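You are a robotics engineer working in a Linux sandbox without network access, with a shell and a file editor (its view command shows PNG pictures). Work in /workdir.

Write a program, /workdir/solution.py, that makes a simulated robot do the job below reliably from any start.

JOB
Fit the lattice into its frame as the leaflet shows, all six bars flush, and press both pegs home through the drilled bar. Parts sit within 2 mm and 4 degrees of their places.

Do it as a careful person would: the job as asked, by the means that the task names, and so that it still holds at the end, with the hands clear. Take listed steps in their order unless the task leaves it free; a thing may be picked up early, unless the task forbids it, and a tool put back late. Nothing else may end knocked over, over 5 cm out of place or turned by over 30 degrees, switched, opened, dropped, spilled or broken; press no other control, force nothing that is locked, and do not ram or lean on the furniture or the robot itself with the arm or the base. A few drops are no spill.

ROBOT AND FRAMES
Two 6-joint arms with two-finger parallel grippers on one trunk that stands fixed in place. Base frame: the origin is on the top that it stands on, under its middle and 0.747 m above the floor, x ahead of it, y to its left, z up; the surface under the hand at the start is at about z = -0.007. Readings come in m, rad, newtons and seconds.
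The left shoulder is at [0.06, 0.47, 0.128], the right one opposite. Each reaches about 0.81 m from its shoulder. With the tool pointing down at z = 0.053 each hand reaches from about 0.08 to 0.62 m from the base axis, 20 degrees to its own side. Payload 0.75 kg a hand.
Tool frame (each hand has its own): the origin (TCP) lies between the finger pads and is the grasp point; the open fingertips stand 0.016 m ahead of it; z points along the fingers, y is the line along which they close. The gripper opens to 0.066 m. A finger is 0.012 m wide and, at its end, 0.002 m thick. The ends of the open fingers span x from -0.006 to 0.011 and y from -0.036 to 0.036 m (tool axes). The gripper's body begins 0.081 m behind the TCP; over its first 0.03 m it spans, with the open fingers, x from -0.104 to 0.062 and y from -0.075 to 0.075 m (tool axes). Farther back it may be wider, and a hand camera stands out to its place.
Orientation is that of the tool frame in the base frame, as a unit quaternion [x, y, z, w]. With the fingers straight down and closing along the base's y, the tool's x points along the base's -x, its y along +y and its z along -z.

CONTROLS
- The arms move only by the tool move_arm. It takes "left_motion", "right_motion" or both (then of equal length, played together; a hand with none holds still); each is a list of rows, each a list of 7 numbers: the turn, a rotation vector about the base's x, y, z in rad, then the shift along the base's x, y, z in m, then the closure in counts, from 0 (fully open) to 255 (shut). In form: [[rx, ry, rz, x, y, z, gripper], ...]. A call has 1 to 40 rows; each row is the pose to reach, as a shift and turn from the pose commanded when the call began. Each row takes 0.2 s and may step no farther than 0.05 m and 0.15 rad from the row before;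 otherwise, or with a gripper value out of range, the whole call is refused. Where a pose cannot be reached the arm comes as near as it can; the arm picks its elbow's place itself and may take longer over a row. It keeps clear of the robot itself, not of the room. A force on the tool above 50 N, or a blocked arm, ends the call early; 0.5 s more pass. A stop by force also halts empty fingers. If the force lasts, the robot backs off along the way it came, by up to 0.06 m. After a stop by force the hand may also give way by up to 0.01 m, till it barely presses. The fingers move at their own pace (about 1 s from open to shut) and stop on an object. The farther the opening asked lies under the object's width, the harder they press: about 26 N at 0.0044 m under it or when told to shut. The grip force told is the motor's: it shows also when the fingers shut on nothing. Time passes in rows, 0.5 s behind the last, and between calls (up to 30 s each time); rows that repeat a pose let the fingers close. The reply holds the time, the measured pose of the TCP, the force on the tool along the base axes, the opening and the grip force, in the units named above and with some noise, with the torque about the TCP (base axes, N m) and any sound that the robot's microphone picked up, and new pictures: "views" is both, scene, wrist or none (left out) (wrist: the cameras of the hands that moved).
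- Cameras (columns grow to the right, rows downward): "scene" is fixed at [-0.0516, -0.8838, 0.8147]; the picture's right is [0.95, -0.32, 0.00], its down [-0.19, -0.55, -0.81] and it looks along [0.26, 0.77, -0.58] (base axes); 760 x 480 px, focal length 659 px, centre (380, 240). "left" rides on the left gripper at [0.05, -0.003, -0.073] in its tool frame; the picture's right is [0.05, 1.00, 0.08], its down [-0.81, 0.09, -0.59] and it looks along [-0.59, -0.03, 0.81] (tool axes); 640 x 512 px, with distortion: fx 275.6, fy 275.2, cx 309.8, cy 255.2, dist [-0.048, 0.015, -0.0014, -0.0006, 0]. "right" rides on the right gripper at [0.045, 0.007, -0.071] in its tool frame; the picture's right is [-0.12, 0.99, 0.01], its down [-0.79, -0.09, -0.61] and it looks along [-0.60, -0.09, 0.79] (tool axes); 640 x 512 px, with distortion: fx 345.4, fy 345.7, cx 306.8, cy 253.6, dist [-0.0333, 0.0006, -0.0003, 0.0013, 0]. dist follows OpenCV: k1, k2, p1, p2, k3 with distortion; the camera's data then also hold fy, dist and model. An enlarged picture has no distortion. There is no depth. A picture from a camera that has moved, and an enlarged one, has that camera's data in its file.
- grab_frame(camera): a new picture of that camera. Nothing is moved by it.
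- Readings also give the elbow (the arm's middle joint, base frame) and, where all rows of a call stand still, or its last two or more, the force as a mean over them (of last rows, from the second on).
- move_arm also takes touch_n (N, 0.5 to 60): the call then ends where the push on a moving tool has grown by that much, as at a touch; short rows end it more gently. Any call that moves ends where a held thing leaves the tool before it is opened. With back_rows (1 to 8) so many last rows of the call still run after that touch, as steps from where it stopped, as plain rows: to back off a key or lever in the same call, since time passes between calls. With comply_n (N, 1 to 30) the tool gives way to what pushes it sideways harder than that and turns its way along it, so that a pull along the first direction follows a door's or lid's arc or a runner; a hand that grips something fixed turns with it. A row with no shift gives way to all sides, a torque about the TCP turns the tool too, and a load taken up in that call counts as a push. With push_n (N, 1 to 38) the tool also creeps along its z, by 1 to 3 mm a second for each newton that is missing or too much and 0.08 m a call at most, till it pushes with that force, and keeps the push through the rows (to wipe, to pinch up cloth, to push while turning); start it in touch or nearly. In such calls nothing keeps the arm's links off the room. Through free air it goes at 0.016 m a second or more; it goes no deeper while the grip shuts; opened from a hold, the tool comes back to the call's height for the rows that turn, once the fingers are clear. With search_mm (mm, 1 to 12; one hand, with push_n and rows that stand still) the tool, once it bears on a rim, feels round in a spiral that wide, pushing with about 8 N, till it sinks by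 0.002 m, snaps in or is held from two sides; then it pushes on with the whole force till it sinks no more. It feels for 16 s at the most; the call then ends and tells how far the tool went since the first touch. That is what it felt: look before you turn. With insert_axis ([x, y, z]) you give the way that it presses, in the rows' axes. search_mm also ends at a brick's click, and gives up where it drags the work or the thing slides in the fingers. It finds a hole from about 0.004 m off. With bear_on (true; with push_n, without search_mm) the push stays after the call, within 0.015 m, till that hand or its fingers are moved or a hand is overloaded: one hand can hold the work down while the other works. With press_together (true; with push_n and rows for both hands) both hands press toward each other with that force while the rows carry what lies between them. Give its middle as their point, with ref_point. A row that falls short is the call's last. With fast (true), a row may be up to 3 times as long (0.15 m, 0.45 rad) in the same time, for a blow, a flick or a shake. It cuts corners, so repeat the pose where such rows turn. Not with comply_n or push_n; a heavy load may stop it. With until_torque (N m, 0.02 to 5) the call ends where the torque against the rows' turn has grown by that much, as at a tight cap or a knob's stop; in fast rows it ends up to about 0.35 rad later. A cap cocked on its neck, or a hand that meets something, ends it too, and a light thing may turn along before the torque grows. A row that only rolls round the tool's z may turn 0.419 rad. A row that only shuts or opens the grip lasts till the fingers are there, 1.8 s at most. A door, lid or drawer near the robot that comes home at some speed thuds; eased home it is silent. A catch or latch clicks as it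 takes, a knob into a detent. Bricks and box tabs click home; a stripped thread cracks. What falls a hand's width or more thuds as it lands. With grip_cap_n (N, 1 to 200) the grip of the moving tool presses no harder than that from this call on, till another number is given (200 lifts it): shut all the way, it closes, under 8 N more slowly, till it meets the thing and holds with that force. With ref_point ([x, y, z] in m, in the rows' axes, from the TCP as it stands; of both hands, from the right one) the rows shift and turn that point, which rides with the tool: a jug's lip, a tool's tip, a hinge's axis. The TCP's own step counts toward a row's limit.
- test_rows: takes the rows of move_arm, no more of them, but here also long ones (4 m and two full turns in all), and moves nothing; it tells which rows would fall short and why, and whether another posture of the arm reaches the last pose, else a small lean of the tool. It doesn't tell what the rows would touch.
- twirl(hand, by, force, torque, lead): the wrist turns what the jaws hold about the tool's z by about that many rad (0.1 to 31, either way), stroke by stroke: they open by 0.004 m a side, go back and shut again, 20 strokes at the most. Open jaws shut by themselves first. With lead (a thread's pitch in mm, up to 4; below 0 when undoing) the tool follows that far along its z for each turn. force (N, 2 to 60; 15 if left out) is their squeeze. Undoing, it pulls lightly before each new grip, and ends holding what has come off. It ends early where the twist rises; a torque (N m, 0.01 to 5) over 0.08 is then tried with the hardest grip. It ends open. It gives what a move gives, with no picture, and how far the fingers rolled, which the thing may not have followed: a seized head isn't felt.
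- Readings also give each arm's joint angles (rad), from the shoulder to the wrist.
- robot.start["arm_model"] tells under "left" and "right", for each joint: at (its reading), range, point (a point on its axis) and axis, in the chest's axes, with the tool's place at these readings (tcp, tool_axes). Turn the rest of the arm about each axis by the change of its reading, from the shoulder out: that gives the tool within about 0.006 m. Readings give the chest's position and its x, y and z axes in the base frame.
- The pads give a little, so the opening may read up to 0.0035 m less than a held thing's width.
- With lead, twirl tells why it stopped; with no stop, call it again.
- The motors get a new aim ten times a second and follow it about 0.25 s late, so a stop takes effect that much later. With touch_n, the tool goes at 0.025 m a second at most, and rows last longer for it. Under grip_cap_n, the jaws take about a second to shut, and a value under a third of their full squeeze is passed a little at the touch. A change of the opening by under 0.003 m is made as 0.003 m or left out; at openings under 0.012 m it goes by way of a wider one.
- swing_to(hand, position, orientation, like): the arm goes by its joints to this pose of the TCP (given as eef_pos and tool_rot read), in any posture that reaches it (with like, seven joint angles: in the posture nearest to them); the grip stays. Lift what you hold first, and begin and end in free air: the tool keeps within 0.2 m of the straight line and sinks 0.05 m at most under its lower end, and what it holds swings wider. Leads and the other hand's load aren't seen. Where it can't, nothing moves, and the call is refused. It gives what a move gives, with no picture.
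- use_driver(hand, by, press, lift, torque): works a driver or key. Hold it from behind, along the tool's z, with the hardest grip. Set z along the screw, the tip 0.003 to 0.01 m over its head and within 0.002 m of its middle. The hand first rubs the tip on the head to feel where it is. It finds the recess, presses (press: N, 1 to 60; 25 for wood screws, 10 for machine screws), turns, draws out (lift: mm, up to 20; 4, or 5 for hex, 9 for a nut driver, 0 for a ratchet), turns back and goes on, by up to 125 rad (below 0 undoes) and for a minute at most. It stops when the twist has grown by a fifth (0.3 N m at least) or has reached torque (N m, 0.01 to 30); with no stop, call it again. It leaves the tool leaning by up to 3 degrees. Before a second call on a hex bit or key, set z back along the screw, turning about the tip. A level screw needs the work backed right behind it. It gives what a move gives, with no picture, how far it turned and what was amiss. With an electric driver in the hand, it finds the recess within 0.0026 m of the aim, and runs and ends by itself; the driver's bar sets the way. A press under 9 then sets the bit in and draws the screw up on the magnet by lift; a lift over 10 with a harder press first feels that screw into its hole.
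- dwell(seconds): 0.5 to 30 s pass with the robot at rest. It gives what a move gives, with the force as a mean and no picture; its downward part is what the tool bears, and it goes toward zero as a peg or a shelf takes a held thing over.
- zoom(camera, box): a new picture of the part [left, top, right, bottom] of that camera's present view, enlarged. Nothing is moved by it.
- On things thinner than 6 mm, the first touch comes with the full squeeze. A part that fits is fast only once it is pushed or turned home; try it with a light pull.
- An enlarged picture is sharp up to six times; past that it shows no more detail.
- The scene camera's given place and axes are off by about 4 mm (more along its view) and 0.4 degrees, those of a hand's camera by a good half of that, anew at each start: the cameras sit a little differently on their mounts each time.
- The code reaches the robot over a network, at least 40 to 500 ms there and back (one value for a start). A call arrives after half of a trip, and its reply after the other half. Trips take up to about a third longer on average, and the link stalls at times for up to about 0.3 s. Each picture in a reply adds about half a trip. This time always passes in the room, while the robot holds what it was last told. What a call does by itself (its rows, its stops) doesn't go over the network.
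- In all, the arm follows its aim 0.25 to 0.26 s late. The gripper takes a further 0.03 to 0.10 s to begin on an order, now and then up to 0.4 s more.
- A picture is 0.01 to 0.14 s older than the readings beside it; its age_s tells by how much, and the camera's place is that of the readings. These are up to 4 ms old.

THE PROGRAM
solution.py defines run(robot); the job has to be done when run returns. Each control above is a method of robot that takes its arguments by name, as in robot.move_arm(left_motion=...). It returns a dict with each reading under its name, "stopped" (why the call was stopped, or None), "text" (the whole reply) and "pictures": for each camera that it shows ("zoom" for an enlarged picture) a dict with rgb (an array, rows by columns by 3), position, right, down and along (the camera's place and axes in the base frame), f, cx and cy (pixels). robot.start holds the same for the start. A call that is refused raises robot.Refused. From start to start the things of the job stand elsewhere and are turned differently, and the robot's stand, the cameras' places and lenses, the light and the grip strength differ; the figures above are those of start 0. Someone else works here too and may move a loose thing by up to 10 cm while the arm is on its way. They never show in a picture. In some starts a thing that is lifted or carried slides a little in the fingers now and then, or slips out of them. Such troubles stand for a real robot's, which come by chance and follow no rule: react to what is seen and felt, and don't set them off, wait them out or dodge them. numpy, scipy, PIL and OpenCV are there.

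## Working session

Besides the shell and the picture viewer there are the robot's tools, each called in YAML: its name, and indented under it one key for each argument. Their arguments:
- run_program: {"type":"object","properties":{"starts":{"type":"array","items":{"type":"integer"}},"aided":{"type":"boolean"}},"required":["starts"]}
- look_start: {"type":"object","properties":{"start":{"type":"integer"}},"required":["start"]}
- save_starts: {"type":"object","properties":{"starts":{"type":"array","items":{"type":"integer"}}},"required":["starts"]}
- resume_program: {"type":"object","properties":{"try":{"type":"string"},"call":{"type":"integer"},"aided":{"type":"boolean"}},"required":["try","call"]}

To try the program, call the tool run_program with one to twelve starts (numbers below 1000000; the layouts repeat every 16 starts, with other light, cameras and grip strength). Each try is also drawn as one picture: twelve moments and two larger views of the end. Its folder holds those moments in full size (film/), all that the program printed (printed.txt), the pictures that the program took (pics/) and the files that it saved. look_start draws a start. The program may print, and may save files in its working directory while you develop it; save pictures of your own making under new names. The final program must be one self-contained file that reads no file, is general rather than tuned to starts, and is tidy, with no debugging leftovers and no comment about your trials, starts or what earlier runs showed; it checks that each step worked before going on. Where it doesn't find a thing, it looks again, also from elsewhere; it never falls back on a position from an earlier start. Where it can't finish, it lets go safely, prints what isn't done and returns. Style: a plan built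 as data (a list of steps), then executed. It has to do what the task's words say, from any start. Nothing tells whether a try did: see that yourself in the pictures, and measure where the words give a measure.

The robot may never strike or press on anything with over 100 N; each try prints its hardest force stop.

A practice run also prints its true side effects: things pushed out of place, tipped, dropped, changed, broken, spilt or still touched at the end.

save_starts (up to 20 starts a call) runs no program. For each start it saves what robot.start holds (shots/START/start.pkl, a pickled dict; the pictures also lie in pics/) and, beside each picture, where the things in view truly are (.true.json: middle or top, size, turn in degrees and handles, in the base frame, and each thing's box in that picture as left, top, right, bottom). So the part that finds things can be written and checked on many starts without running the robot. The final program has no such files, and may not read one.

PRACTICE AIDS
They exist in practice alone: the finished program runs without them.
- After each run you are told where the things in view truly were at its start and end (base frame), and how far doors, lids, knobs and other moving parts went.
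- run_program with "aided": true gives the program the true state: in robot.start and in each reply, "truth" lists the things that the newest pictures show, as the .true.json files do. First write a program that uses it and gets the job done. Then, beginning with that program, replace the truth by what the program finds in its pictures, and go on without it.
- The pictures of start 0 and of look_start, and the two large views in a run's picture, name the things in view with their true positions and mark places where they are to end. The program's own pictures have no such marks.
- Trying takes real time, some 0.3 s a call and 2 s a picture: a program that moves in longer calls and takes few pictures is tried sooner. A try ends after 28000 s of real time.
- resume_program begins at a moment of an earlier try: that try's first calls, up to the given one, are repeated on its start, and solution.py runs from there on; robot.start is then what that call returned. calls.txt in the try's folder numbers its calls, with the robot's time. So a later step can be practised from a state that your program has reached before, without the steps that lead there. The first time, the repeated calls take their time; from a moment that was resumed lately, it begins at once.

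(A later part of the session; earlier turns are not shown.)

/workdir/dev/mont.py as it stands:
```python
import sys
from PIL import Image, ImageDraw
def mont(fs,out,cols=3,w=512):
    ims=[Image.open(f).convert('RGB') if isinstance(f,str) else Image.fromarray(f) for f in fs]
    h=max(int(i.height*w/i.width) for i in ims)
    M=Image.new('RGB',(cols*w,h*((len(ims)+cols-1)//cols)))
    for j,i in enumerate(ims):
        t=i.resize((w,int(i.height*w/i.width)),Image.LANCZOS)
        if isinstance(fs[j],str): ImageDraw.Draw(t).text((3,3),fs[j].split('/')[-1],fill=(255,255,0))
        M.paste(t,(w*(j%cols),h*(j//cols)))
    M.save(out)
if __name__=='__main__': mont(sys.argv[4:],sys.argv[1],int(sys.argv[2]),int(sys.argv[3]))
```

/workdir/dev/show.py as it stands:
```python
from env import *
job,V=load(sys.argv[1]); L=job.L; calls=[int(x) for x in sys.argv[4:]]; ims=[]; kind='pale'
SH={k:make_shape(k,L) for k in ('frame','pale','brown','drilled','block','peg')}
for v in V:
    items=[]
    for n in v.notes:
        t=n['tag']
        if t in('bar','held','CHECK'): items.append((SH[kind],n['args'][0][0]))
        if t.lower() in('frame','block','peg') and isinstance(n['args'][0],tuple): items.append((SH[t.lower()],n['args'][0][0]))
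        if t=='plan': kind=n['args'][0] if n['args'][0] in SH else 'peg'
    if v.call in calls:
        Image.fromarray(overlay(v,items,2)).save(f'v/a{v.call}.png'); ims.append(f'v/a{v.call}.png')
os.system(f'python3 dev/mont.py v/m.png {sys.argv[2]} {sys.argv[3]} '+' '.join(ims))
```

run_program:
  starts: [182,1,3,5,6,8,10,12,13,14]
  aided: true

```text
start 182: the program ran to its end; ended at 659 s after 259 calls; force stops 0; side effects: none; picture: runs/062_start182/film.png
truly, at the start (base frame, m): lattice frame middle [0.234, 0.168, 0.003], turned -176.0 degrees; pale lattice bar middle [0.319, 0.313, 0.003], turned 4.0 degrees; pale lattice bar middle [0.257, 0.59, 0.003], turned 20.0 degrees; pale lattice bar middle [0.277, -0.05, 0.003], turned 176.0 degrees; brown lattice bar middle [0.321, -0.124, 0.003], turned 8.0 degrees; drilled lattice bar middle [0.287, -0.183, 0.003], turned -180.0 degrees; brown lattice bar middle [0.349, 0.379, 0.003], turned 4.0 degrees; dark peg middle [0.298, 0.467, 0.018], turned 22.0 degrees; dark peg middle [0.335, 0.47, 0.018], turned 69.0 degrees; guide bar middle [0.48, -0.445, 0.001], turned -88.0 degrees; short rail blank middle [0.264, -0.393, 0.003], turned -90.0 degrees; bush block middle [0.408, -0.663, 0.003], turned 7.0 degrees; brass spacer middle [0.345, -0.267, 0.004], turned -131.0 degrees; drill jig leaflet middle [0.659, -0.402, 0.128], turned -82.0 degrees; brass spacer middle [0.41, -0.245, 0.004], turned -46.0 degrees; peg block middle [0.317, 0.469, 0.002], turned 4.0 degrees
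truly, at the end (base frame, m): lattice frame middle [0.235, 0.168, 0.003], turned -177.0 degrees; pale lattice bar middle [0.235, 0.168, 0.003], turned -87.0 degrees; pale lattice bar middle [0.285, 0.17, 0.003], turned -87.0 degrees; pale lattice bar middle [0.185, 0.165, 0.003], turned 93.0 degrees; brown lattice bar middle [0.238, 0.117, 0.003], turned 3.0 degrees; drilled lattice bar middle [0.235, 0.168, 0.003], turned -177.0 degrees; brown lattice bar middle [0.232, 0.218, 0.003], turned 3.0 degrees; dark peg middle [0.133, 0.163, 0.01], turned 39.0 degrees; short rail blank middle [0.264, -0.393, 0.003], turned -90.0 degrees; peg block middle [0.316, 0.469, 0.002], turned 4.0 degrees; brass spacer middle [0.345, -0.267, 0.004], turned -131.0 degrees; guide bar middle [0.48, -0.445, 0.001], turned -88.0 degrees; brass spacer middle [0.41, -0.245, 0.004], turned -46.0 degrees; bush block middle [0.408, -0.663, 0.003], turned 7.0 degrees; red wedge middle [0.18, 0.744, 0.018], turned -75.0 degrees; drill jig leaflet middle [0.659, -0.402, 0.128], turned -82.0 degrees
Trying to press the second peg home: the fingertips did not meet the peg
All steps are done.

start 1: the program ran to its end; ended at 570 s after 225 calls; force stops 0; side effects: none; picture: runs/062_start1/film.png
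truly, at the start (base frame, m): lattice frame middle [0.248, 0.004, 0.002], turned -95.0 degrees; pale lattice bar middle [0.29, 0.164, 0.002], turned 1.0 degrees; pale lattice bar middle [0.284, 0.236, 0.002], turned 10.0 degrees; pale lattice bar middle [0.214, -0.246, 0.002], turned -171.0 degrees; brown lattice bar middle [0.234, -0.19, 0.002], turned 7.0 degrees; drilled lattice bar middle [0.441, 0.405, 0.002], turned -171.0 degrees; brown lattice bar middle [0.288, -0.322, 0.002], turned -11.0 degrees; dark peg middle [0.384, 0.331, 0.018], turned 115.0 degrees; dark peg middle [0.424, 0.34, 0.018], turned -25.0 degrees; lattice leaflet middle [0.571, -0.005, 0.128], turned -91.0 degrees; peg block middle [0.404, 0.336, 0.0], turned 13.0 degrees; brass spacer middle [0.356, -0.392, 0.002], turned -143.0 degrees; brass spacer middle [0.239, -0.385, 0.002], turned -35.0 degrees
truly, at the end (base frame, m): lattice frame middle [0.246, 0.005, 0.002], turned -95.0 degrees; pale lattice bar middle [0.246, 0.005, 0.002], turned -5.0 degrees; pale lattice bar middle [0.25, 0.061, 0.002], turned -5.0 degrees; pale lattice bar middle [0.241, -0.05, 0.002], turned 175.0 degrees; brown lattice bar middle [0.19, 0.01, 0.002], turned 85.0 degrees; drilled lattice bar middle [0.245, 0.005, 0.002], turned 85.0 degrees; brown lattice bar middle [0.301, 0.0, 0.002], turned 85.0 degrees; dark peg middle [0.236, -0.107, 0.01], turned 64.0 degrees; dark peg middle [0.256, 0.117, 0.01], turned -11.0 degrees; brass spacer middle [0.239, -0.385, 0.002], turned -35.0 degrees; brass spacer middle [0.356, -0.392, 0.002], turned -143.0 degrees; peg block middle [0.404, 0.337, 0.0], turned 12.0 degrees; short rail blank middle [0.206, -0.618, 0.002], turned -117.0 degrees; red wedge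 middle [0.305, 0.661, 0.019], turned -135.0 degrees; guide bar middle [0.409, -0.618, -0.002], turned -99.0 degrees; dowel block middle [0.091, 0.675, 0.001], turned 25.0 degrees
Trying to fit the second brown bar: the right arm stopped: stopped in row 4 (right hand): the held thing left the tool; the commanded pose is now the measured one
All steps are done.

start 3: the program ran to its end; ended at 668 s after 240 calls; force stops 0; side effects: none; picture: runs/062_start3/film.png
truly, at the start (base frame, m): lattice frame middle [0.317, -0.006, 0.007], turned -77.0 degrees; pale lattice bar middle [0.28, -0.187, 0.007], turned -166.0 degrees; pale lattice bar middle [0.418, -0.249, 0.007], turned 13.0 degrees; pale lattice bar middle [0.298, 0.222, 0.007], turned -164.0 degrees; brown lattice bar middle [0.291, 0.157, 0.007], turned -162.0 degrees; drilled lattice bar middle [0.154, 0.241, 0.007], turned -174.0 degrees; brown lattice bar middle [0.46, -0.197, 0.007], turned 10.0 degrees; dark peg middle [0.298, 0.322, 0.023], turned 45.0 degrees; dark peg middle [0.337, 0.338, 0.023], turned 135.0 degrees; brass spacer middle [0.379, -0.327, 0.006], turned -83.0 degrees; brass spacer middle [0.445, -0.322, 0.006], turned -108.0 degrees; peg block middle [0.317, 0.33, 0.005], turned 22.0 degrees; lattice leaflet middle [0.585, 0.108, 0.133], turned -79.0 degrees
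truly, at the end (base frame, m): lattice frame middle [0.316, -0.001, 0.007], turned -77.0 degrees; pale lattice bar middle [0.317, -0.001, 0.007], turned -167.0 degrees; pale lattice bar middle [0.329, -0.056, 0.007], turned 13.0 degrees; pale lattice bar middle [0.304, 0.055, 0.007], turned -167.0 degrees; brown lattice bar middle [0.372, 0.012, 0.007], turned 103.0 degrees; drilled lattice bar middle [0.316, -0.001, 0.007], turned 103.0 degrees; brown lattice bar middle [0.261, -0.014, 0.007], turned 103.0 degrees; dark peg middle [0.342, -0.113, 0.015], turned -17.0 degrees; dark peg middle [0.29, 0.111, 0.015], turned 106.0 degrees; peg block middle [0.318, 0.332, 0.005], turned 23.0 degrees; brass spacer middle [0.379, -0.327, 0.006], turned -83.0 degrees; short rail blank middle [0.283, -0.619, 0.007], turned -88.0 degrees; red wedge middle [0.219, 0.654, 0.022], turned -87.0 degrees; brass spacer middle [0.445, -0.322, 0.006], turned -108.0 degrees; dowel block middle [0.017, 0.62, 0.006], turned 8.0 degrees; guide bar middle [0.582, -0.586, 0.003], turned -73.0 degrees
Trying to fit the second pale bar: the pale bar is not where it was
Trying to press the second peg home: the fingertips did not meet the peg
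All steps are done.

start 5: the program ran to its end; ended at 971 s after 340 calls; force stops 0; side effects: none; picture: runs/062_start5/film.png
truly, at the start (base frame, m): lattice frame middle [0.325, -0.03, 0.009], turned -16.0 degrees; pale lattice bar middle [0.319, -0.359, 0.009], turned 177.0 degrees; pale lattice bar middle [0.33, 0.357, 0.009], turned -164.0 degrees; pale lattice bar middle [0.331, 0.179, 0.009], turned -6.0 degrees; brown lattice bar middle [0.338, -0.237, 0.009], turned -13.0 degrees; drilled lattice bar middle [0.273, -0.286, 0.009], turned 1.0 degrees; brown lattice bar middle [0.359, 0.137, 0.009], turned -5.0 degrees; dark peg middle [0.277, 0.271, 0.025], turned 60.0 degrees; dark peg middle [0.316, 0.277, 0.025], turned -94.0 degrees; peg block middle [0.297, 0.274, 0.008], turned 10.0 degrees; lattice leaflet middle [0.607, -0.022, 0.121], turned -97.0 degrees
truly, at the end (base frame, m): lattice frame middle [0.324, -0.033, 0.009], turned -15.0 degrees; pale lattice bar middle [0.376, -0.047, 0.009], turned -105.0 degrees; pale lattice bar middle [0.272, -0.019, 0.009], turned 75.0 degrees; pale lattice bar middle [0.324, -0.033, 0.009], turned -105.0 degrees; brown lattice bar middle [0.31, -0.085, 0.009], turned -15.0 degrees; drilled lattice bar middle [0.324, -0.033, 0.009], turned -15.0 degrees; brown lattice bar middle [0.338, 0.019, 0.009], turned -15.0 degrees; dark peg middle [0.219, -0.004, 0.017], turned 31.0 degrees; dark peg middle [0.429, -0.061, 0.016], turned -146.0 degrees; brass spacer middle [0.194, -0.404, 0.008], turned -113.0 degrees; brass spacer middle [0.36, -0.438, 0.008], turned -51.0 degrees; red wedge middle [0.289, 0.597, 0.027], turned -76.0 degrees; peg block middle [0.295, 0.27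, 0.008], turned 6.0 degrees; dowel block middle [0.161, 0.625, 0.008], turned 21.0 degrees; short rail blank middle [0.172, -0.65, 0.009], turned -93.0 degrees; guide bar middle [0.376, -0.667, 0.006], turned -96.0 degrees
Trying to press the second peg home: the fingertips did not meet the peg
Trying to press the second peg home: the fallen peg is out of reach
Trying to press the second peg home: the fallen peg is out of reach
Trying to press the second peg home: the fallen peg is out of reach
Trying to press the second peg home: the fallen peg is out of reach
Trying to press the second peg home: the peg does not stand in its block
Trying to press the second peg home: the fallen peg is out of reach
All steps are done.

start 6: the program ran to its end; ended at 638 s after 210 calls; force stops 0; side effects: none; picture: runs/062_start6/film.png
truly, at the start (base frame, m): lattice frame middle [0.234, 0.168, 0.003], turned -176.0 degrees; pale lattice bar middle [0.319, 0.313, 0.003], turned 4.0 degrees; pale lattice bar middle [0.257, 0.59, 0.003], turned 20.0 degrees; pale lattice bar middle [0.277, -0.05, 0.003], turned 176.0 degrees; brown lattice bar middle [0.321, -0.124, 0.003], turned 8.0 degrees; drilled lattice bar middle [0.287, -0.183, 0.003], turned -180.0 degrees; brown lattice bar middle [0.349, 0.379, 0.003], turned 4.0 degrees; dark peg middle [0.298, 0.467, 0.018], turned 22.0 degrees; dark peg middle [0.335, 0.47, 0.018], turned 69.0 degrees; guide bar middle [0.48, -0.445, 0.001], turned -88.0 degrees; short rail blank middle [0.264, -0.393, 0.003], turned -90.0 degrees; bush block middle [0.408, -0.663, 0.003], turned 7.0 degrees; brass spacer middle [0.345, -0.267, 0.004], turned -131.0 degrees; drill jig leaflet middle [0.659, -0.402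, 0.128], turned -82.0 degrees; brass spacer middle [0.41, -0.245, 0.004], turned -46.0 degrees; peg block middle [0.317, 0.469, 0.002], turned 4.0 degrees
truly, at the end (base frame, m): lattice frame middle [0.24, 0.161, 0.003], turned -176.0 degrees; pale lattice bar middle [0.24, 0.161, 0.003], turned -86.0 degrees; pale lattice bar middle [0.29, 0.164, 0.003], turned -86.0 degrees; pale lattice bar middle [0.19, 0.158, 0.003], turned 94.0 degrees; brown lattice bar middle [0.243, 0.111, 0.003], turned 4.0 degrees; drilled lattice bar middle [0.24, 0.161, 0.003], turned -176.0 degrees; brown lattice bar middle [0.236, 0.211, 0.003], turned 4.0 degrees; short rail blank middle [0.264, -0.393, 0.003], turned -90.0 degrees; peg block middle [0.316, 0.47, 0.002], turned 4.0 degrees; brass spacer middle [0.345, -0.267, 0.004], turned -131.0 degrees; guide bar middle [0.48, -0.445, 0.001], turned -88.0 degrees; brass spacer middle [0.41, -0.245, 0.004], turned -46.0 degrees; bush block middle [0.408, -0.663, 0.003], turned 7.0 degrees; red wedge middle [0.18, 0.744, 0.018], turned -75.0 degrees; drill jig leaflet middle [0.659, -0.402, 0.128], turned -82.0 degrees
All steps are done.

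start 8: the program ran to its end; ended at 592 s after 200 calls; force stops 0; side effects: none; picture: runs/062_start8/film.png
truly, at the start (base frame, m): lattice frame middle [0.299, -0.107, 0.009], turned -107.0 degrees; pale lattice bar middle [0.331, 0.063, 0.009], turned -3.0 degrees; pale lattice bar middle [0.255, 0.251, 0.009], turned 149.0 degrees; pale lattice bar middle [0.354, -0.444, 0.009], turned 163.0 degrees; brown lattice bar middle [0.302, -0.303, 0.009], turned 167.0 degrees; drilled lattice bar middle [0.407, 0.112, 0.009], turned 175.0 degrees; brown lattice bar middle [0.249, -0.333, 0.009], turned -9.0 degrees; lattice leaflet middle [0.584, -0.208, 0.128], turned -97.0 degrees; peg block middle [0.474, 0.223, 0.008], turned -12.0 degrees; brass spacer middle [0.277, -0.512, 0.009], turned -142.0 degrees; brass spacer middle [0.223, -0.5, 0.009], turned -84.0 degrees
truly, at the end (base frame, m): lattice frame middle [0.297, -0.102, 0.009], turned -106.0 degrees; pale lattice bar middle [0.296, -0.102, 0.009], turned -16.0 degrees; pale lattice bar middle [0.312, -0.049, 0.009], turned 164.0 degrees; pale lattice bar middle [0.281, -0.155, 0.009], turned 164.0 degrees; brown lattice bar middle [0.243, -0.086, 0.009], turned -106.0 degrees; drilled lattice bar middle [0.296, -0.102, 0.009], turned 74.0 degrees; brown lattice bar middle [0.349, -0.117, 0.009], turned 74.0 degrees; dark peg middle [0.327, 0.005, 0.018], turned 60.0 degrees; dark peg middle [0.265, -0.209, 0.017], turned 90.0 degrees; red wedge middle [0.309, 0.532, 0.026], turned -43.0 degrees; brass spacer middle [0.277, -0.512, 0.009], turned -142.0 degrees; brass spacer middle [0.223, -0.5, 0.009], turned -84.0 degrees; dowel block middle [0.258, 0.6, 0.008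], turned 16.0 degrees; short rail blank middle [0.155, -0.643, 0.009], turned -108.0 degrees; guide bar middle [0.364, -0.725, 0.006], turned -89.0 degrees; peg block middle [0.473, 0.224, 0.008], turned -12.0 degrees
Trying to fit the first brown bar: the brown bar is not where it was
All steps are done.

start 10: the program ran to its end; ended at 542 s after 197 calls; force stops 0; side effects: none; picture: runs/062_start10/film.png
truly, at the start (base frame, m): lattice frame middle [0.318, -0.022, 0.007], turned -82.0 degrees; pale lattice bar middle [0.372, 0.428, 0.007], turned 171.0 degrees; pale lattice bar middle [0.36, 0.265, 0.007], turned -170.0 degrees; pale lattice bar middle [0.321, -0.312, 0.007], turned -178.0 degrees; brown lattice bar middle [0.372, 0.197, 0.007], turned 28.0 degrees; drilled lattice bar middle [0.385, -0.202, 0.007], turned 171.0 degrees; brown lattice bar middle [0.294, -0.26, 0.007], turned 3.0 degrees; dark peg middle [0.4, 0.327, 0.024], turned 161.0 degrees; dark peg middle [0.443, 0.328, 0.024], turned 141.0 degrees; lattice leaflet middle [0.616, 0.002, 0.121], turned -87.0 degrees; peg block middle [0.422, 0.327, 0.006], turned 1.0 degrees; brass spacer middle [0.372, -0.367, 0.006], turned -94.0 degrees; brass spacer middle [0.437, -0.367, 0.006], turned -76.0 degrees
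truly, at the end (base frame, m): lattice frame middle [0.318, -0.025, 0.007], turned -81.0 degrees; pale lattice bar middle [0.309, 0.032, 0.007], turned -171.0 degrees; pale lattice bar middle [0.318, -0.025, 0.007], turned -171.0 degrees; pale lattice bar middle [0.327, -0.082, 0.007], turned -171.0 degrees; brown lattice bar middle [0.376, -0.016, 0.007], turned 99.0 degrees; drilled lattice bar middle [0.319, -0.025, 0.007], turned -81.0 degrees; brown lattice bar middle [0.261, -0.034, 0.007], turned 99.0 degrees; dark peg middle [0.337, -0.14, 0.015], turned 161.0 degrees; dark peg middle [0.3, 0.091, 0.015], turned -165.0 degrees; short rail blank middle [0.233, -0.561, 0.007], turned -95.0 degrees; brass spacer middle [0.372, -0.367, 0.006], turned -94.0 degrees; red wedge middle [0.232, 0.625, 0.024], turned -140.0 degrees; brass spacer middle [0.437, -0.367, 0.006], turned -76.0 degrees; peg block middle [0.421, 0.326, 0.006], turned 2.0 degrees; dowel block middle [0.116, 0.628, 0.006], turned 13.0 degrees; guide bar middle [0.491, -0.562, 0.003], turned -74.0 degrees
All steps are done.

start 12: the program ran to its end; ended at 536 s after 200 calls; force stops 0; side effects: none; picture: runs/062_start12/film.png
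truly, at the start (base frame, m): lattice frame middle [0.251, 0.0, 0.004], turned 93.0 degrees; pale lattice bar middle [0.507, -0.277, 0.004], turned -164.0 degrees; pale lattice bar middle [0.33, -0.194, 0.004], turned 7.0 degrees; pale lattice bar middle [0.177, 0.267, 0.004], turned 7.0 degrees; brown lattice bar middle [0.278, 0.153, 0.004], turned 178.0 degrees; drilled lattice bar middle [0.261, 0.228, 0.004], turned -164.0 degrees; brown lattice bar middle [0.354, -0.235, 0.004], turned 13.0 degrees; dark peg middle [0.235, 0.354, 0.019], turned -133.0 degrees; dark peg middle [0.273, 0.341, 0.019], turned 44.0 degrees; lattice leaflet middle [0.559, 0.052, 0.135], turned -81.0 degrees; peg block middle [0.254, 0.348, 0.002], turned -19.0 degrees; brass spacer middle [0.388, -0.416, 0.003], turned -89.0 degrees
truly, at the end (base frame, m): lattice frame middle [0.25, 0.0, 0.004], turned 93.0 degrees; pale lattice bar middle [0.253, -0.055, 0.004], turned -177.0 degrees; pale lattice bar middle [0.25, 0.0, 0.004], turned 3.0 degrees; pale lattice bar middle [0.247, 0.055, 0.004], turned 3.0 degrees; brown lattice bar middle [0.305, 0.003, 0.004], turned 93.0 degrees; drilled lattice bar middle [0.25, 0.001, 0.004], turned 93.0 degrees; brown lattice bar middle [0.195, -0.003, 0.004], turned 93.0 degrees; dark peg middle [0.243, 0.112, 0.011], turned 11.0 degrees; brass spacer middle [0.295, -0.45, 0.003], turned -79.0 degrees; peg block middle [0.253, 0.349, 0.002], turned -20.0 degrees; brass spacer middle [0.388, -0.416, 0.003], turned -89.0 degrees; red wedge middle [0.216, 0.634, 0.021], turned -54.0 degrees; short rail blank middle [0.285, -0.64, 0.004], turned -85.0 degrees; guide bar middle [0.492, -0.573, -0.001], turned -74.0 degrees; dowel block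 middle [0.031, 0.63, 0.003], turned 12.0 degrees
Trying to fit the third pale bar: the pale bar is not where it was
All steps are done.

start 13: the program ran to its end; ended at 532 s after 192 calls; force stops 0; side effects: none; picture: runs/062_start13/film.png
truly, at the start (base frame, m): lattice frame middle [0.344, -0.08, 0.003], turned -98.0 degrees; pale lattice bar middle [0.353, 0.131, 0.003], turned 178.0 degrees; pale lattice bar middle [0.378, -0.255, 0.003], turned 178.0 degrees; pale lattice bar middle [0.372, 0.167, 0.003], turned -2.0 degrees; brown lattice bar middle [0.342, 0.079, 0.003], turned -5.0 degrees; drilled lattice bar middle [0.28, -0.391, 0.003], turned 167.0 degrees; brown lattice bar middle [0.227, -0.31, 0.003], turned 3.0 degrees; dark peg middle [0.302, 0.256, 0.018], turned 55.0 degrees; dark peg middle [0.336, 0.233, 0.018], turned 121.0 degrees; peg block middle [0.319, 0.245, 0.001], turned -33.0 degrees; lattice leaflet middle [0.633, -0.138, 0.132], turned -96.0 degrees; brass spacer middle [0.279, -0.438, 0.002], turned -56.0 degrees; brass spacer middle [0.363, -0.459, 0.002], turned -145.0 degrees
truly, at the end (base frame, m): lattice frame middle [0.341, -0.075, 0.003], turned -98.0 degrees; pale lattice bar middle [0.341, -0.075, 0.003], turned 172.0 degrees; pale lattice bar middle [0.334, -0.129, 0.003], turned 172.0 degrees; pale lattice bar middle [0.349, -0.021, 0.003], turned -8.0 degrees; brown lattice bar middle [0.287, -0.067, 0.003], turned -98.0 degrees; drilled lattice bar middle [0.341, -0.074, 0.003], turned -98.0 degrees; brown lattice bar middle [0.395, -0.082, 0.003], turned 82.0 degrees; dark peg middle [0.356, 0.034, 0.011], turned 46.0 degrees; dark peg middle [0.326, -0.184, 0.01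], turned 50.0 degrees; brass spacer middle [0.279, -0.438, 0.002], turned -56.0 degrees; trial dowel middle [0.302, 0.541, 0.019], turned -107.0 degrees; trial dowel middle [0.267, 0.551, 0.019], turned -107.0 degrees; trial dowel middle [0.232, 0.562, 0.019], turned -107.0 degrees; brass spacer middle [0.363, -0.459, 0.002], turned -145.0 degrees; trial dowel middle [0.312, 0.576, 0.019], turned -107.0 degrees; trial dowel middle [0.277, 0.586, 0.019], turned -107.0 degrees
All steps are done.

start 14: the program ran to its end; ended at 1306 s after 423 calls; force stops 0; side effects: none; picture: runs/062_start14/film.png
truly, at the start (base frame, m): lattice frame middle [0.205, 0.001, 0.007], turned 6.0 degrees; pale lattice bar middle [0.309, 0.179, 0.007], turned 1.0 degrees; pale lattice bar middle [0.328, 0.239, 0.007], turned 11.0 degrees; pale lattice bar middle [0.291, -0.293, 0.007], turned -162.0 degrees; brown lattice bar middle [0.282, 0.305, 0.007], turned 12.0 degrees; drilled lattice bar middle [0.341, -0.153, 0.007], turned 7.0 degrees; brown lattice bar middle [0.204, -0.218, 0.007], turned 14.0 degrees; dark peg middle [0.268, 0.381, 0.023], turned 40.0 degrees; dark peg middle [0.31, 0.378, 0.023], turned 102.0 degrees; guide bar middle [0.49, -0.556, 0.002], turned -95.0 degrees; brass spacer middle [0.336, -0.345, 0.007], turned -74.0 degrees; short rail blank middle [0.293, -0.585, 0.006], turned -90.0 degrees; brass spacer middle [0.274, -0.348, 0.007], turned -93.0 degrees; drill jig leaflet middle [0.648, -0.542, 0.127], turned -84.0 degrees; peg block middle [0.289, 0.38, 0.005], turned -4.0 degrees; bush block middle [0.388, -0.793, 0.006], turned 6.0 degrees
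truly, at the end (base frame, m): lattice frame middle [0.205, -0.001, 0.007], turned 6.0 degrees; pale lattice bar middle [0.205, -0.001, 0.007], turned -84.0 degrees; pale lattice bar middle [0.262, 0.004, 0.007], turned -84.0 degrees; pale lattice bar middle [0.149, -0.007, 0.007], turned -84.0 degrees; brown lattice bar middle [0.2, 0.055, 0.007], turned 6.0 degrees; drilled lattice bar middle [0.205, -0.001, 0.007], turned 6.0 degrees; brown lattice bar middle [0.211, -0.057, 0.007], turned 6.0 degrees; dark peg middle [0.366, 0.009, -0.001], turned 86.0 degrees; dark peg middle [0.318, 0.01, 0.015], turned 119.0 degrees; peg block middle [0.284, 0.379, 0.005], turned -3.0 degrees; brass spacer middle [0.274, -0.348, 0.007], turned -93.0 degrees; brass spacer middle [0.336, -0.345, 0.007], turned -74.0 degrees; short rail blank middle [0.293, -0.585, 0.006], turned -90.0 degrees; guide bar middle [0.49, -0.556, 0.002], turned -95.0 degrees; drill jig leaflet middle [0.648, -0.542, 0.127], turned -84.0 degrees; bush block middle [0.388, -0.793, 0.006], turned 6.0 degrees
Trying to press the first peg home: the fingertips did not meet the peg
Trying to press the first peg home: the hand has no proper grip on the peg
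Trying to press the first peg home: the fallen peg is out of reach
Trying to press the first peg home: the fallen peg is out of reach
Trying to set the second peg: the fallen peg is out of reach
Trying to set the second peg: the fallen peg is out of reach
Trying to set the second peg: the fallen peg is out of reach
Trying to set the second peg: the fallen peg is out of reach
Trying to set the second peg: the fallen peg is out of reach
Trying to set the second peg: the fallen peg is out of reach
Trying to set the second peg: the fallen peg is out of reach
Trying to set the second peg: the fallen peg is out of reach
Trying to set the second peg: the fallen peg is out of reach
Not done: set the second peg; press the second peg home; check that all bars are flush
```

```bash
cd /workdir && for s in 182 1 3 6 8 10 12 13; do echo == $s; grep -E " (MISS|in|seen|deep|pressed|lost|TROUBLE) " runs/062_start$s/trace.txt | sed -E 's/ \[\[.*//' | awk '{printf "%s; ", $0} END {print ""}' | cut -c1-900; done
```

```text
== 182
150 MISS [0.9,2.8]; 157 in [4.3,-3.3,-1.2] [0.9,-0.3,12.5]; 157 seen [2.3,-1.6,-0.9]; 164 in [-0.3,-0.2,-8.2] [1.6,-0.6,3.3]; 164 seen [1.4,-1.,-7.9]; 165 deep [1.,-1.4,-12.3] [-1.5,2.3,14.8]; 180 pressed [0.,0.,-2.8] [-1.6,0.1,13.3] True; 188 MISS [-1.,2.6]; 193 in [2.8,-3.8,-1.2] [0.3,2.5,16.1]; 193 seen [-0.52,-0.31,-0.74]; 202 in [0.1,-0.1,-8.1] [0.4,-2.1,3.]; 202 seen [-1.7,0.8,-8.]; 203 deep [1.,-1.4,-13.4] [1.1,2.9,12.3]; 225 pressed [0.,0.,-6.2] [-1.4,-1.3,2.4] False; 226 TROUBLE the fingertips did not meet the peg; 245 lost [1.39,1.38,1.05,1.03] [131.7,162.8,14.3] 9.0; 255 pressed [0.,0.,-1.8] [2.3,-6.4,22.6] True; 
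== 1
95 TROUBLE the right arm stopped: stopped in row 4 (right hand): the held thing left the tool; the commanded pose is now the measured one; 155 MISS [-1.3,-3.]; 162 in [0.12,-1.58,0.29] [-1.1,0.4,8.]; 162 seen [0.3,-2.4,-0.7]; 171 in [-0.4,-0.1,-8.7] [-1.5,3.7,2.7]; 171 seen [-0.5,-0.2,-8.6]; 172 deep [-0.1,-0.5,-18.2] [0.5,-0.8,9.7]; 184 pressed [0.,0.,1.66] [-0.9,0.3,19.9] True; 193 MISS [-1.1,2.8]; 201 in [2.3,-3.8,-1.3] [-0.6,1.6,11.9]; 201 seen [2.4,-3.2,-0.5]; 207 in [-0.3,0.3,-7.4] [-1.2,-0.9,2.9]; 207 seen [-0.4,0.4,-7.2]; 208 deep [0.1,-0.,-17.2] [0.6,-1.1,10.6]; 221 pressed [0.,0.,-11.5] [1.6,0.2,4.6] True; 
== 3
41 TROUBLE the pale bar is not where it was; 147 MISS [2.7,1.2]; 152 in [1.2,-3.1,-0.] [0.8,-1.7,7.1]; 152 seen [0.9,-2.9,0.1]; 158 in [-0.2,0.5,-7.5] [1.6,-2.5,2.2]; 158 seen [-0.2,0.6,-7.4]; 159 deep [0.9,-0.9,-15.7] [-0.6,2.7,10.9]; 174 pressed [0.,0.,-1.53] [1.2,1.3,16.5] True; 183 MISS [0.,-2.5]; 191 in [1.,1.5,-9.6] [0.5,1.3,3.2]; 191 seen [1.8,1.,-11.9]; 192 deep [1.8,0.3,-16.6] [0.9,1.1,12.6]; 207 pressed [0.,0.,-5.5] [0.2,-1.5,2.2] False; 208 TROUBLE the fingertips did not meet the peg; 227 lost [1.43,1.04,0.92,0.9] [295.2,108.6,18.8] 4.0; 237 pressed [0.,0.,-0.72] [0.4,-2.2,23.1] True; 
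== 6
146 MISS [1.62,-1.33]; 154 in [3.2,-2.1,-0.7] [-2.6,1.7,17.]; 154 seen [2.7,-2.3,-0.4]; 161 in [0.5,-0.5,-8.1] [1.,-0.5,3.]; 161 seen [2.3,-1.1,-7.7]; 162 deep [1.3,-1.,-13.] [-1.5,1.3,14.1]; 177 pressed [0.,0.,-2.1] [3.7,-2.9,16.3] True; 185 MISS [2.9,0.2]; 190 in [-0.3,-0.1,-8.4] [2.9,-0.6,3.8]; 190 seen [-0.3,-0.2,-8.3]; 191 deep [0.3,-0.7,-14.6] [-0.6,2.9,14.6]; 207 pressed [0.,0.,-8.7] [0.7,-0.8,4.] True; 
== 8
75 TROUBLE the brown bar is not where it was; 151 MISS [-1.32,1.29]; 158 in [-0.5,1.2,-10.6] [0.,0.,2.2]; 158 seen [-1.1,1.1,-10.3]; 159 deep [-0.3,0.1,-21.] [-3.5,7.9,6.4]; 170 pressed [0.,0.,-2.2] [-2.7,-1.9,15.8] True; 179 MISS [1.94,0.96]; 184 in [-0.8,-0.5,-7.3] [0.,-0.8,2.9]; 184 seen [0.2,-2.2,-6.8]; 185 deep [-1.2,0.4,-21.4] [1.6,-2.9,4.9]; 196 pressed [0.,0.,-15.8] [3.,-4.,8.3] True; 
== 10
134 MISS [2.9,1.2]; 140 in [2.,-2.4,0.2] [-2.7,5.,7.7]; 140 seen [1.4,-2.,0.3]; 146 in [0.1,-0.7,-7.1] [1.6,-0.6,3.4]; 146 seen [0.,-0.6,-7.]; 147 deep [0.6,-1.9,-15.8] [-3.8,10.4,10.5]; 160 pressed [0.,0.,-0.18] [2.,2.6,17.4] True; 169 MISS [1.4,-2.2]; 174 in [2.6,-3.1,-0.5] [-0.8,3.1,10.5]; 174 seen [0.57,-0.79,-0.29]; 180 in [-0.,-0.2,-8.1] [0.8,0.2,4.2]; 180 seen [-0.3,-0.1,-7.8]; 181 deep [0.9,-1.2,-17.1] [-0.2,2.3,10.3]; 194 pressed [0.,0.,-12.6] [-1.8,3.3,4.9] True; 
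== 12
55 TROUBLE the pale bar is not where it was; 148 MISS [1.1,-2.2]; 153 in [0.9,1.3,-8.6] [1.5,-0.4,3.3]; 153 seen [0.8,1.5,-8.5]; 154 deep [1.8,-0.1,-16.3] [0.1,2.1,8.7]; 167 pressed [0.,0.,-0.03] [2.3,3.9,18.] True; 176 MISS [3.,1.1]; 182 in [-0.2,-0.6,-7.9] [1.6,-1.1,2.3]; 182 seen [1.2,-2.1,-7.3]; 183 deep [1.2,-1.,-17.8] [1.7,-1.4,11.3]; 196 pressed [0.,0.,-12.] [1.4,-4.2,5.5] True; 
== 13
134 MISS [-0.48,1.78]; 140 in [-0.3,-1.,-9.5] [1.,-2.9,3.9]; 140 seen [-1.3,1.3,-9.]; 141 deep [-0.4,-0.3,-20.7] [-0.1,-1.5,7.9]; 152 pressed [0.,0.,-1.26] [0.7,0.1,17.1] True; 161 MISS [1.92,-0.85]; 167 in [1.12,-1.,-1.05] [0.,1.6,8.7]; 167 seen [2.,-2.7,-0.4]; 176 in [0.7,-0.9,-6.8] [0.6,0.1,2.7]; 176 seen [0.7,-0.6,-6.6]; 177 deep [0.7,-1.6,-16.7] [3.5,-3.7,8.1]; 189 pressed [0.,0.,-13.7] [-2.5,4.,5.3] True; 
```

```bash
cd /workdir && for s in 5 14; do echo == $s; grep -E " (MISS|in|seen|deep|pressed|lost|TROUBLE|plan lost|plan peg|plan press) " runs/062_start$s/trace.txt | sed -E 's/ \[\[.*//' | cut -c1-150 | head -60; done
```

```text
== 5
127 plan peg left 0.91 33.0 [8.2,-40.]
135 MISS [3.,-1.3]
141 in [1.49,0.08,-1.62] [0.1,-1.7,9.6]
141 seen [1.31,0.57,-1.4]
147 in [0.5,0.5,-7.3] [1.6,-2.5,2.4]
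147 seen [0.4,0.6,-7.3]
148 deep [2.3,-0.8,-13.8] [-2.1,3.6,11.2]
156 plan press right 1.31 16.0
164 pressed [0.,0.,0.6] [-1.8,-0.9,17.9] True
165 plan peg left 0.0 10.0 [-41.4,-71.3]
173 MISS [-2.4,2.2]
179 in [0.8,-2.3,-1.4] [1.3,-0.5,8.7]
179 seen [0.95,-1.76,-0.79]
188 in [-0.3,-0.6,-6.8] [1.,-1.4,3.4]
188 seen [-0.2,-0.4,-6.6]
189 deep [0.8,-0.7,-14.5] [1.,-2.9,12.5]
200 plan press left 0.0 0.0
207 pressed [0.,0.,-10.4] [0.2,-2.3,3.3] False
208 TROUBLE the fingertips did not meet the peg
226 lost [1.23,1.21,1.21,1.18] [242.9,49.6,18.1] 85.0
226 plan lost inf left -40.0 [-0.78,0.24,0.58] [np.float64(inf), np.float64(inf), np.float64(inf), np.float64(inf)] [0.22,-0.01,0.01]
226 TROUBLE the fallen peg is out of reach
243 lost [1.35,1.35,1.34,1.33] [254.,0.6,18.1] 89.0
243 plan lost inf left -40.0 [0.75,-0.2,0.63] [np.float64(inf), np.float64(inf), np.float64(inf), np.float64(inf)] [0.22,-0.,0.01]
243 TROUBLE the fallen peg is out of reach
258 lost [1.42,1.41,1.41,1.4] [247.,-22.2,18.8] 86.0
258 plan lost inf left -40.0 [-0.77,0.25,0.59] [np.float64(inf), np.float64(inf), np.float64(inf), np.float64(inf)] [0.22,-0.01,0.01]
258 TROUBLE the fallen peg is out of reach
274 lost [1.34,1.33,1.33,1.22] [359.6,1.8,20.5] 103.0
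274 plan lost 14.39 right 50.0 [-0.35,0.36,-0.86] [np.float64(inf), np.float64(14.4), np.float64(inf), np.float64(inf)] [0.22,-0.01,0.01]
278 lost [1.21,1.1,1.09,1.09] [365.1,3.,17.6] 89.0
278 plan lost inf right -40.0 [0.76,-0.19,0.63] [np.float64(inf), np.float64(inf)] [0.22,-0.01,0.01]
278 TROUBLE the fallen peg is out of reach
290 plan peg left 0.0 10.0 [-42.9,-71.3]
293 TROUBLE the peg does not stand in its block
312 lost [1.26,1.25,1.25,1.24] [305.2,-12.,17.4] 91.0
312 plan lost inf left -40.0 [0.73,-0.2,0.65] [np.float64(inf), np.float64(inf), np.float64(inf), np.float64(inf)] [0.22,-0.01,0.01]
312 TROUBLE the fallen peg is out of reach
327 lost [1.44,1.39,1.38,1.36] [219.1,-3.5,21.6] 2.0
327 plan press right 0.0 0.0
337 pressed [0.,0.,1.2] [0.7,1.2,19.7] True
== 14
156 plan peg left 0.23 18.0 [-22.5,-15.2]
164 MISS [-1.73,-0.61]
169 in [2.4,-0.7,-1.5] [1.7,-1.5,9.]
169 seen [2.1,-0.,-0.8]
178 in [0.9,-0.3,-6.2] [1.4,-2.3,6.3]
178 seen [0.64,-0.18,-0.79]
179 deep [7.7,-1.8,-9.8] [1.6,0.4,11.7]
182 plan press left 0.68 0.0
190 pressed [0.,0.,-8.1] [0.8,-2.1,3.4] False
191 TROUBLE the fingertips did not meet the peg
210 lost [1.81,1.8,1.8,1.8] [370.3,9.7,-0.9] 88.0
210 plan lost 14.41 left 72.0 [0.27,-0.02,-0.96] [np.float64(inf), np.float64(inf), np.float64(14.4), np.float64(14.5)] [0.22,0.29,-0.]
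213 lost [1.77,1.77,1.75,1.75] [369.8,10.9,2.6] 78.0
213 plan lost 10.33 left 50.0 [0.46,-0.07,-0.89] [np.float64(10.3), np.float64(14.4)] [0.32,0.01,0.01]
218 TROUBLE the hand has no proper grip on the peg
237 lost [1.79,1.79,1.79,1.79] [370.4,9.7,-0.6] 88.0
237 plan lost 16.16 left -65.0 [0.39,-0.03,-0.92] [np.float64(inf), np.float64(inf), np.float64(16.2), np.float64(17.9)] [0.22,0.29,-0.]
237 TROUBLE the fallen peg is out of reach
253 lost [1.78,1.77,1.76,1.73] [370.3,9.6,-1.] 88.0
253 plan lost 16.21 left -65.0 [0.39,-0.04,-0.92] [np.float64(inf), np.float64(inf), np.float64(16.2), np.float64(17.9)] [0.22,0.29,-0.]
253 TROUBLE the fallen peg is out of reach
264 plan peg left 0.28 18.0 [-35.1,-15.2]
272 MISS [-0.7,2.6]
277 in [-0.7,-1.5,-8.5] [0.4,-0.9,3.]
277 seen [-0.7,-1.5,-8.5]
278 deep [-0.3,-2.1,-17.1] [1.1,-1.6,7.6]
283 plan press left 0.67 0.0
291 pressed [0.,0.,-13.3] [-2.7,6.,7.3] True
297 lost [1.84,1.83,1.83,1.83] [370.3,8.7,-1.2] 87.0
297 plan lost 15.58 left -64.0 [0.39,-0.02,-0.92] [np.float64(inf), np.float64(inf), np.float64(15.6), np.float64(15.6)] [0.22,0.29,-0.]
297 TROUBLE the fallen peg is out of reach
313 lost [1.79,1.79,1.78,1.77] [370.4,8.8,-1.3] 89.0
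313 plan lost 15.99 left -66.0 [0.39,-0.03,-0.92] [np.float64(inf), np.float64(inf), np.float64(16.0), np.float64(16.1)] [0.22,0.29,-0.]
313 TROUBLE the fallen peg is out of reach
330 lost [1.7,1.69,1.68,1.66] [371.1,10.7,-1.6] 89.0
330 plan lost 17.88 left 68.0 [0.38,-0.07,-0.92] [np.float64(inf), np.float64(inf), np.float64(17.9), np.float64(18.2)] [0.22,0.29,-0.]
330 TROUBLE the fallen peg is out of reach
345 lost [1.29,1.28,1.27,1.27] [292.9,-4.6,16.9] 82.0
345 plan lost inf left -40.0 [0.83,0.18,0.53] [np.float64(inf), np.float64(inf), np.float64(inf), np.float64(inf)] [0.1,-0.01,0.01]
345 TROUBLE the fallen peg is out of reach
360 lost [1.82,1.82,1.81,1.65] [371.1,8.,-0.7] 86.0
360 plan lost 15.15 right -63.0 [0.39,-0.,-0.92] [np.float64(inf), np.float64(inf), np.float64(15.2), np.float64(15.1)] [0.14,-0.24,-0.]
360 TROUBLE the fallen peg is out of reach
377 lost [1.53,1.5,1.44,1.44] [500.8,208.3,35.3] 67.0
377 plan lost 101.05 left 30.0 [-0.08,-0.61,-0.79] [np.float64(101.0), np.float64(inf), np.float64(125.5), np.float64(inf)] [0.1,-0.01,0.01]
377 TROUBLE the fallen peg is out of reach
392 lost [1.36,1.34,1.33,1.32] [234.6,46.,17.6] 83.0
392 plan lost inf left -40.0 [0.82,0.16,0.55] [np.float64(inf), np.float64(inf), np.float64(inf), np.float64(inf)] [0.1,-0.01,0.01]
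392 TROUBLE the fallen peg is out of reach
406 lost [1.67,1.66,1.65,1.65] [517.,-97.,12.6] 91.0
406 plan lost 181.78 right -40.0 [0.09,0.79,-0.61] [np.float64(192.7), np.float64(181.8), np.float64(inf), np.float64(194.5)] [0.1,-0.01,0.01]
406 TROUBLE the fallen peg is out of reach
422 lost [1.33,1.33,1.32,1.31] [500.,180.4,25.9] 75.0
422 plan lost 148.51 left 40.0 [-0.23,-0.56,-0.8] [np.float64(148.5), np.float64(inf), np.float64(171.2), np.float64(inf)] [0.1,-0.01,0.01]
422 TROUBLE the fallen peg is out of reach
```

```bash
cd /workdir && cat dev/tr.py; sed -n '/^164 /,/^182 /p' runs/062_start14/trace.txt | sed -E 's/ \[\[.*//' | grep -v '^\[' | cut -c1-130; python3 dev/tr.py runs/062_start14 "dark peg" 162 183 | cut -c1-200; python3 dev/show.py runs/062_start14 3 450 164 169 171 178 183
```

```text
import sys,pickle
from collections import namedtuple
L=pickle.load(open(sys.argv[1]+'/log.pkl','rb')); k=-1; seen=set()
for n,kw,o in L:
    if n=='note': continue
    k+=1
    t=o.get('truth') or []; t=t if isinstance(t,list) else t['things']
    for x in t:
        if sys.argv[2] in x['name']:
            s=f"{x['name']} {x['centre']} yaw {x['yaw']} tilt {x['tilt']}"
            if s not in seen and int(sys.argv[3])<=k<=int(sys.argv[4]): print(k,s)
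            seen.add(s)
164 frame 0.93/451 [0.1,-0.3,0.3,-1.,-1.1,-0.6]
164 held 0.95/53 [0.1,-0.1,0.6,-12.7,-9.,0.]
164 MISS [-1.73,-0.61]
165 frame 0.95/191 [-0.1,0.4,-0.1,-0.9,-1.1,-0.7]
165 held 0.98/55 [-0.2,-0.,0.2,0.6,-3.,0.]
166 over [-1.,-0.7,7.7]
167 over [0.4,-0.1,6.2]
168 over [-0.29,0.57,1.11]
169 held 0.93/39 [-0.4,0.3,0.7,18.2,4.8,0.]
169 in [2.4,-0.7,-1.5] [1.7,-1.5,9.]
169 seen [2.1,-0.,-0.8]
171 frame 0.91/443 [-0.,-0.7,0.4,-2.1,-0.5,-0.]
171 held 0.95/53 [-0.3,-0.,-4.7,11.9,-25.9,-0.]
172 over [0.9,-1.4,8.8]
173 over [0.3,0.1,4.3]
174 over [0.7,-0.9,4.5]
175 over [-0.33,0.78,0.89]
176 over [-0.82,0.5,0.68]
177 over [0.23,-0.54,1.51]
178 held 0.93/39 [-0.,0.1,5.4,0.1,5.9,0.]
178 in [0.9,-0.3,-6.2] [1.4,-2.3,6.3]
178 seen [0.64,-0.18,-0.79]
179 deep [7.7,-1.8,-9.8] [1.6,0.4,11.7]
182 plan press left 0.68 0.0
162 dark peg [0.267, 0.379, 0.023] yaw 42.0 tilt 1
162 dark peg [0.309, 0.377, 0.023] yaw 104.0 tilt 0
163 dark peg [0.264, 0.382, 0.051] yaw 42.0 tilt 1
163 dark peg [0.307, 0.378, 0.023] yaw 104.0 tilt 0
164 dark peg [0.32, 0.015, 0.077] yaw 50.0 tilt 1
165 dark peg [0.316, 0.009, 0.059] yaw 50.0 tilt 0
166 dark peg [0.315, 0.009, 0.045] yaw 50.0 tilt 0
167 dark peg [0.316, 0.01, 0.044] yaw 50.0 tilt 1
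168 dark peg [0.316, 0.01, 0.039] yaw 50.0 tilt 1
169 dark peg [0.317, 0.01, 0.036] yaw 56.0 tilt 4
170 dark peg [0.316, 0.012, 0.053] yaw 57.0 tilt 5
171 dark peg [0.315, 0.01, 0.055] yaw 57.0 tilt 6
172 dark peg [0.318, 0.008, 0.051] yaw 57.0 tilt 6
173 dark peg [0.317, 0.009, 0.047] yaw 57.0 tilt 6
175 dark peg [0.316, 0.01, 0.044] yaw 57.0 tilt 6
176 dark peg [0.316, 0.01, 0.043] yaw 57.0 tilt 6
177 dark peg [0.317, 0.009, 0.044] yaw 57.0 tilt 6
178 dark peg [0.317, 0.009, 0.036] yaw 57.0 tilt 7
179 dark peg [0.321, 0.009, 0.035] yaw 58.0 tilt 20
181 dark peg [0.366, 0.009, -0.001] yaw 86.0 tilt 90
```

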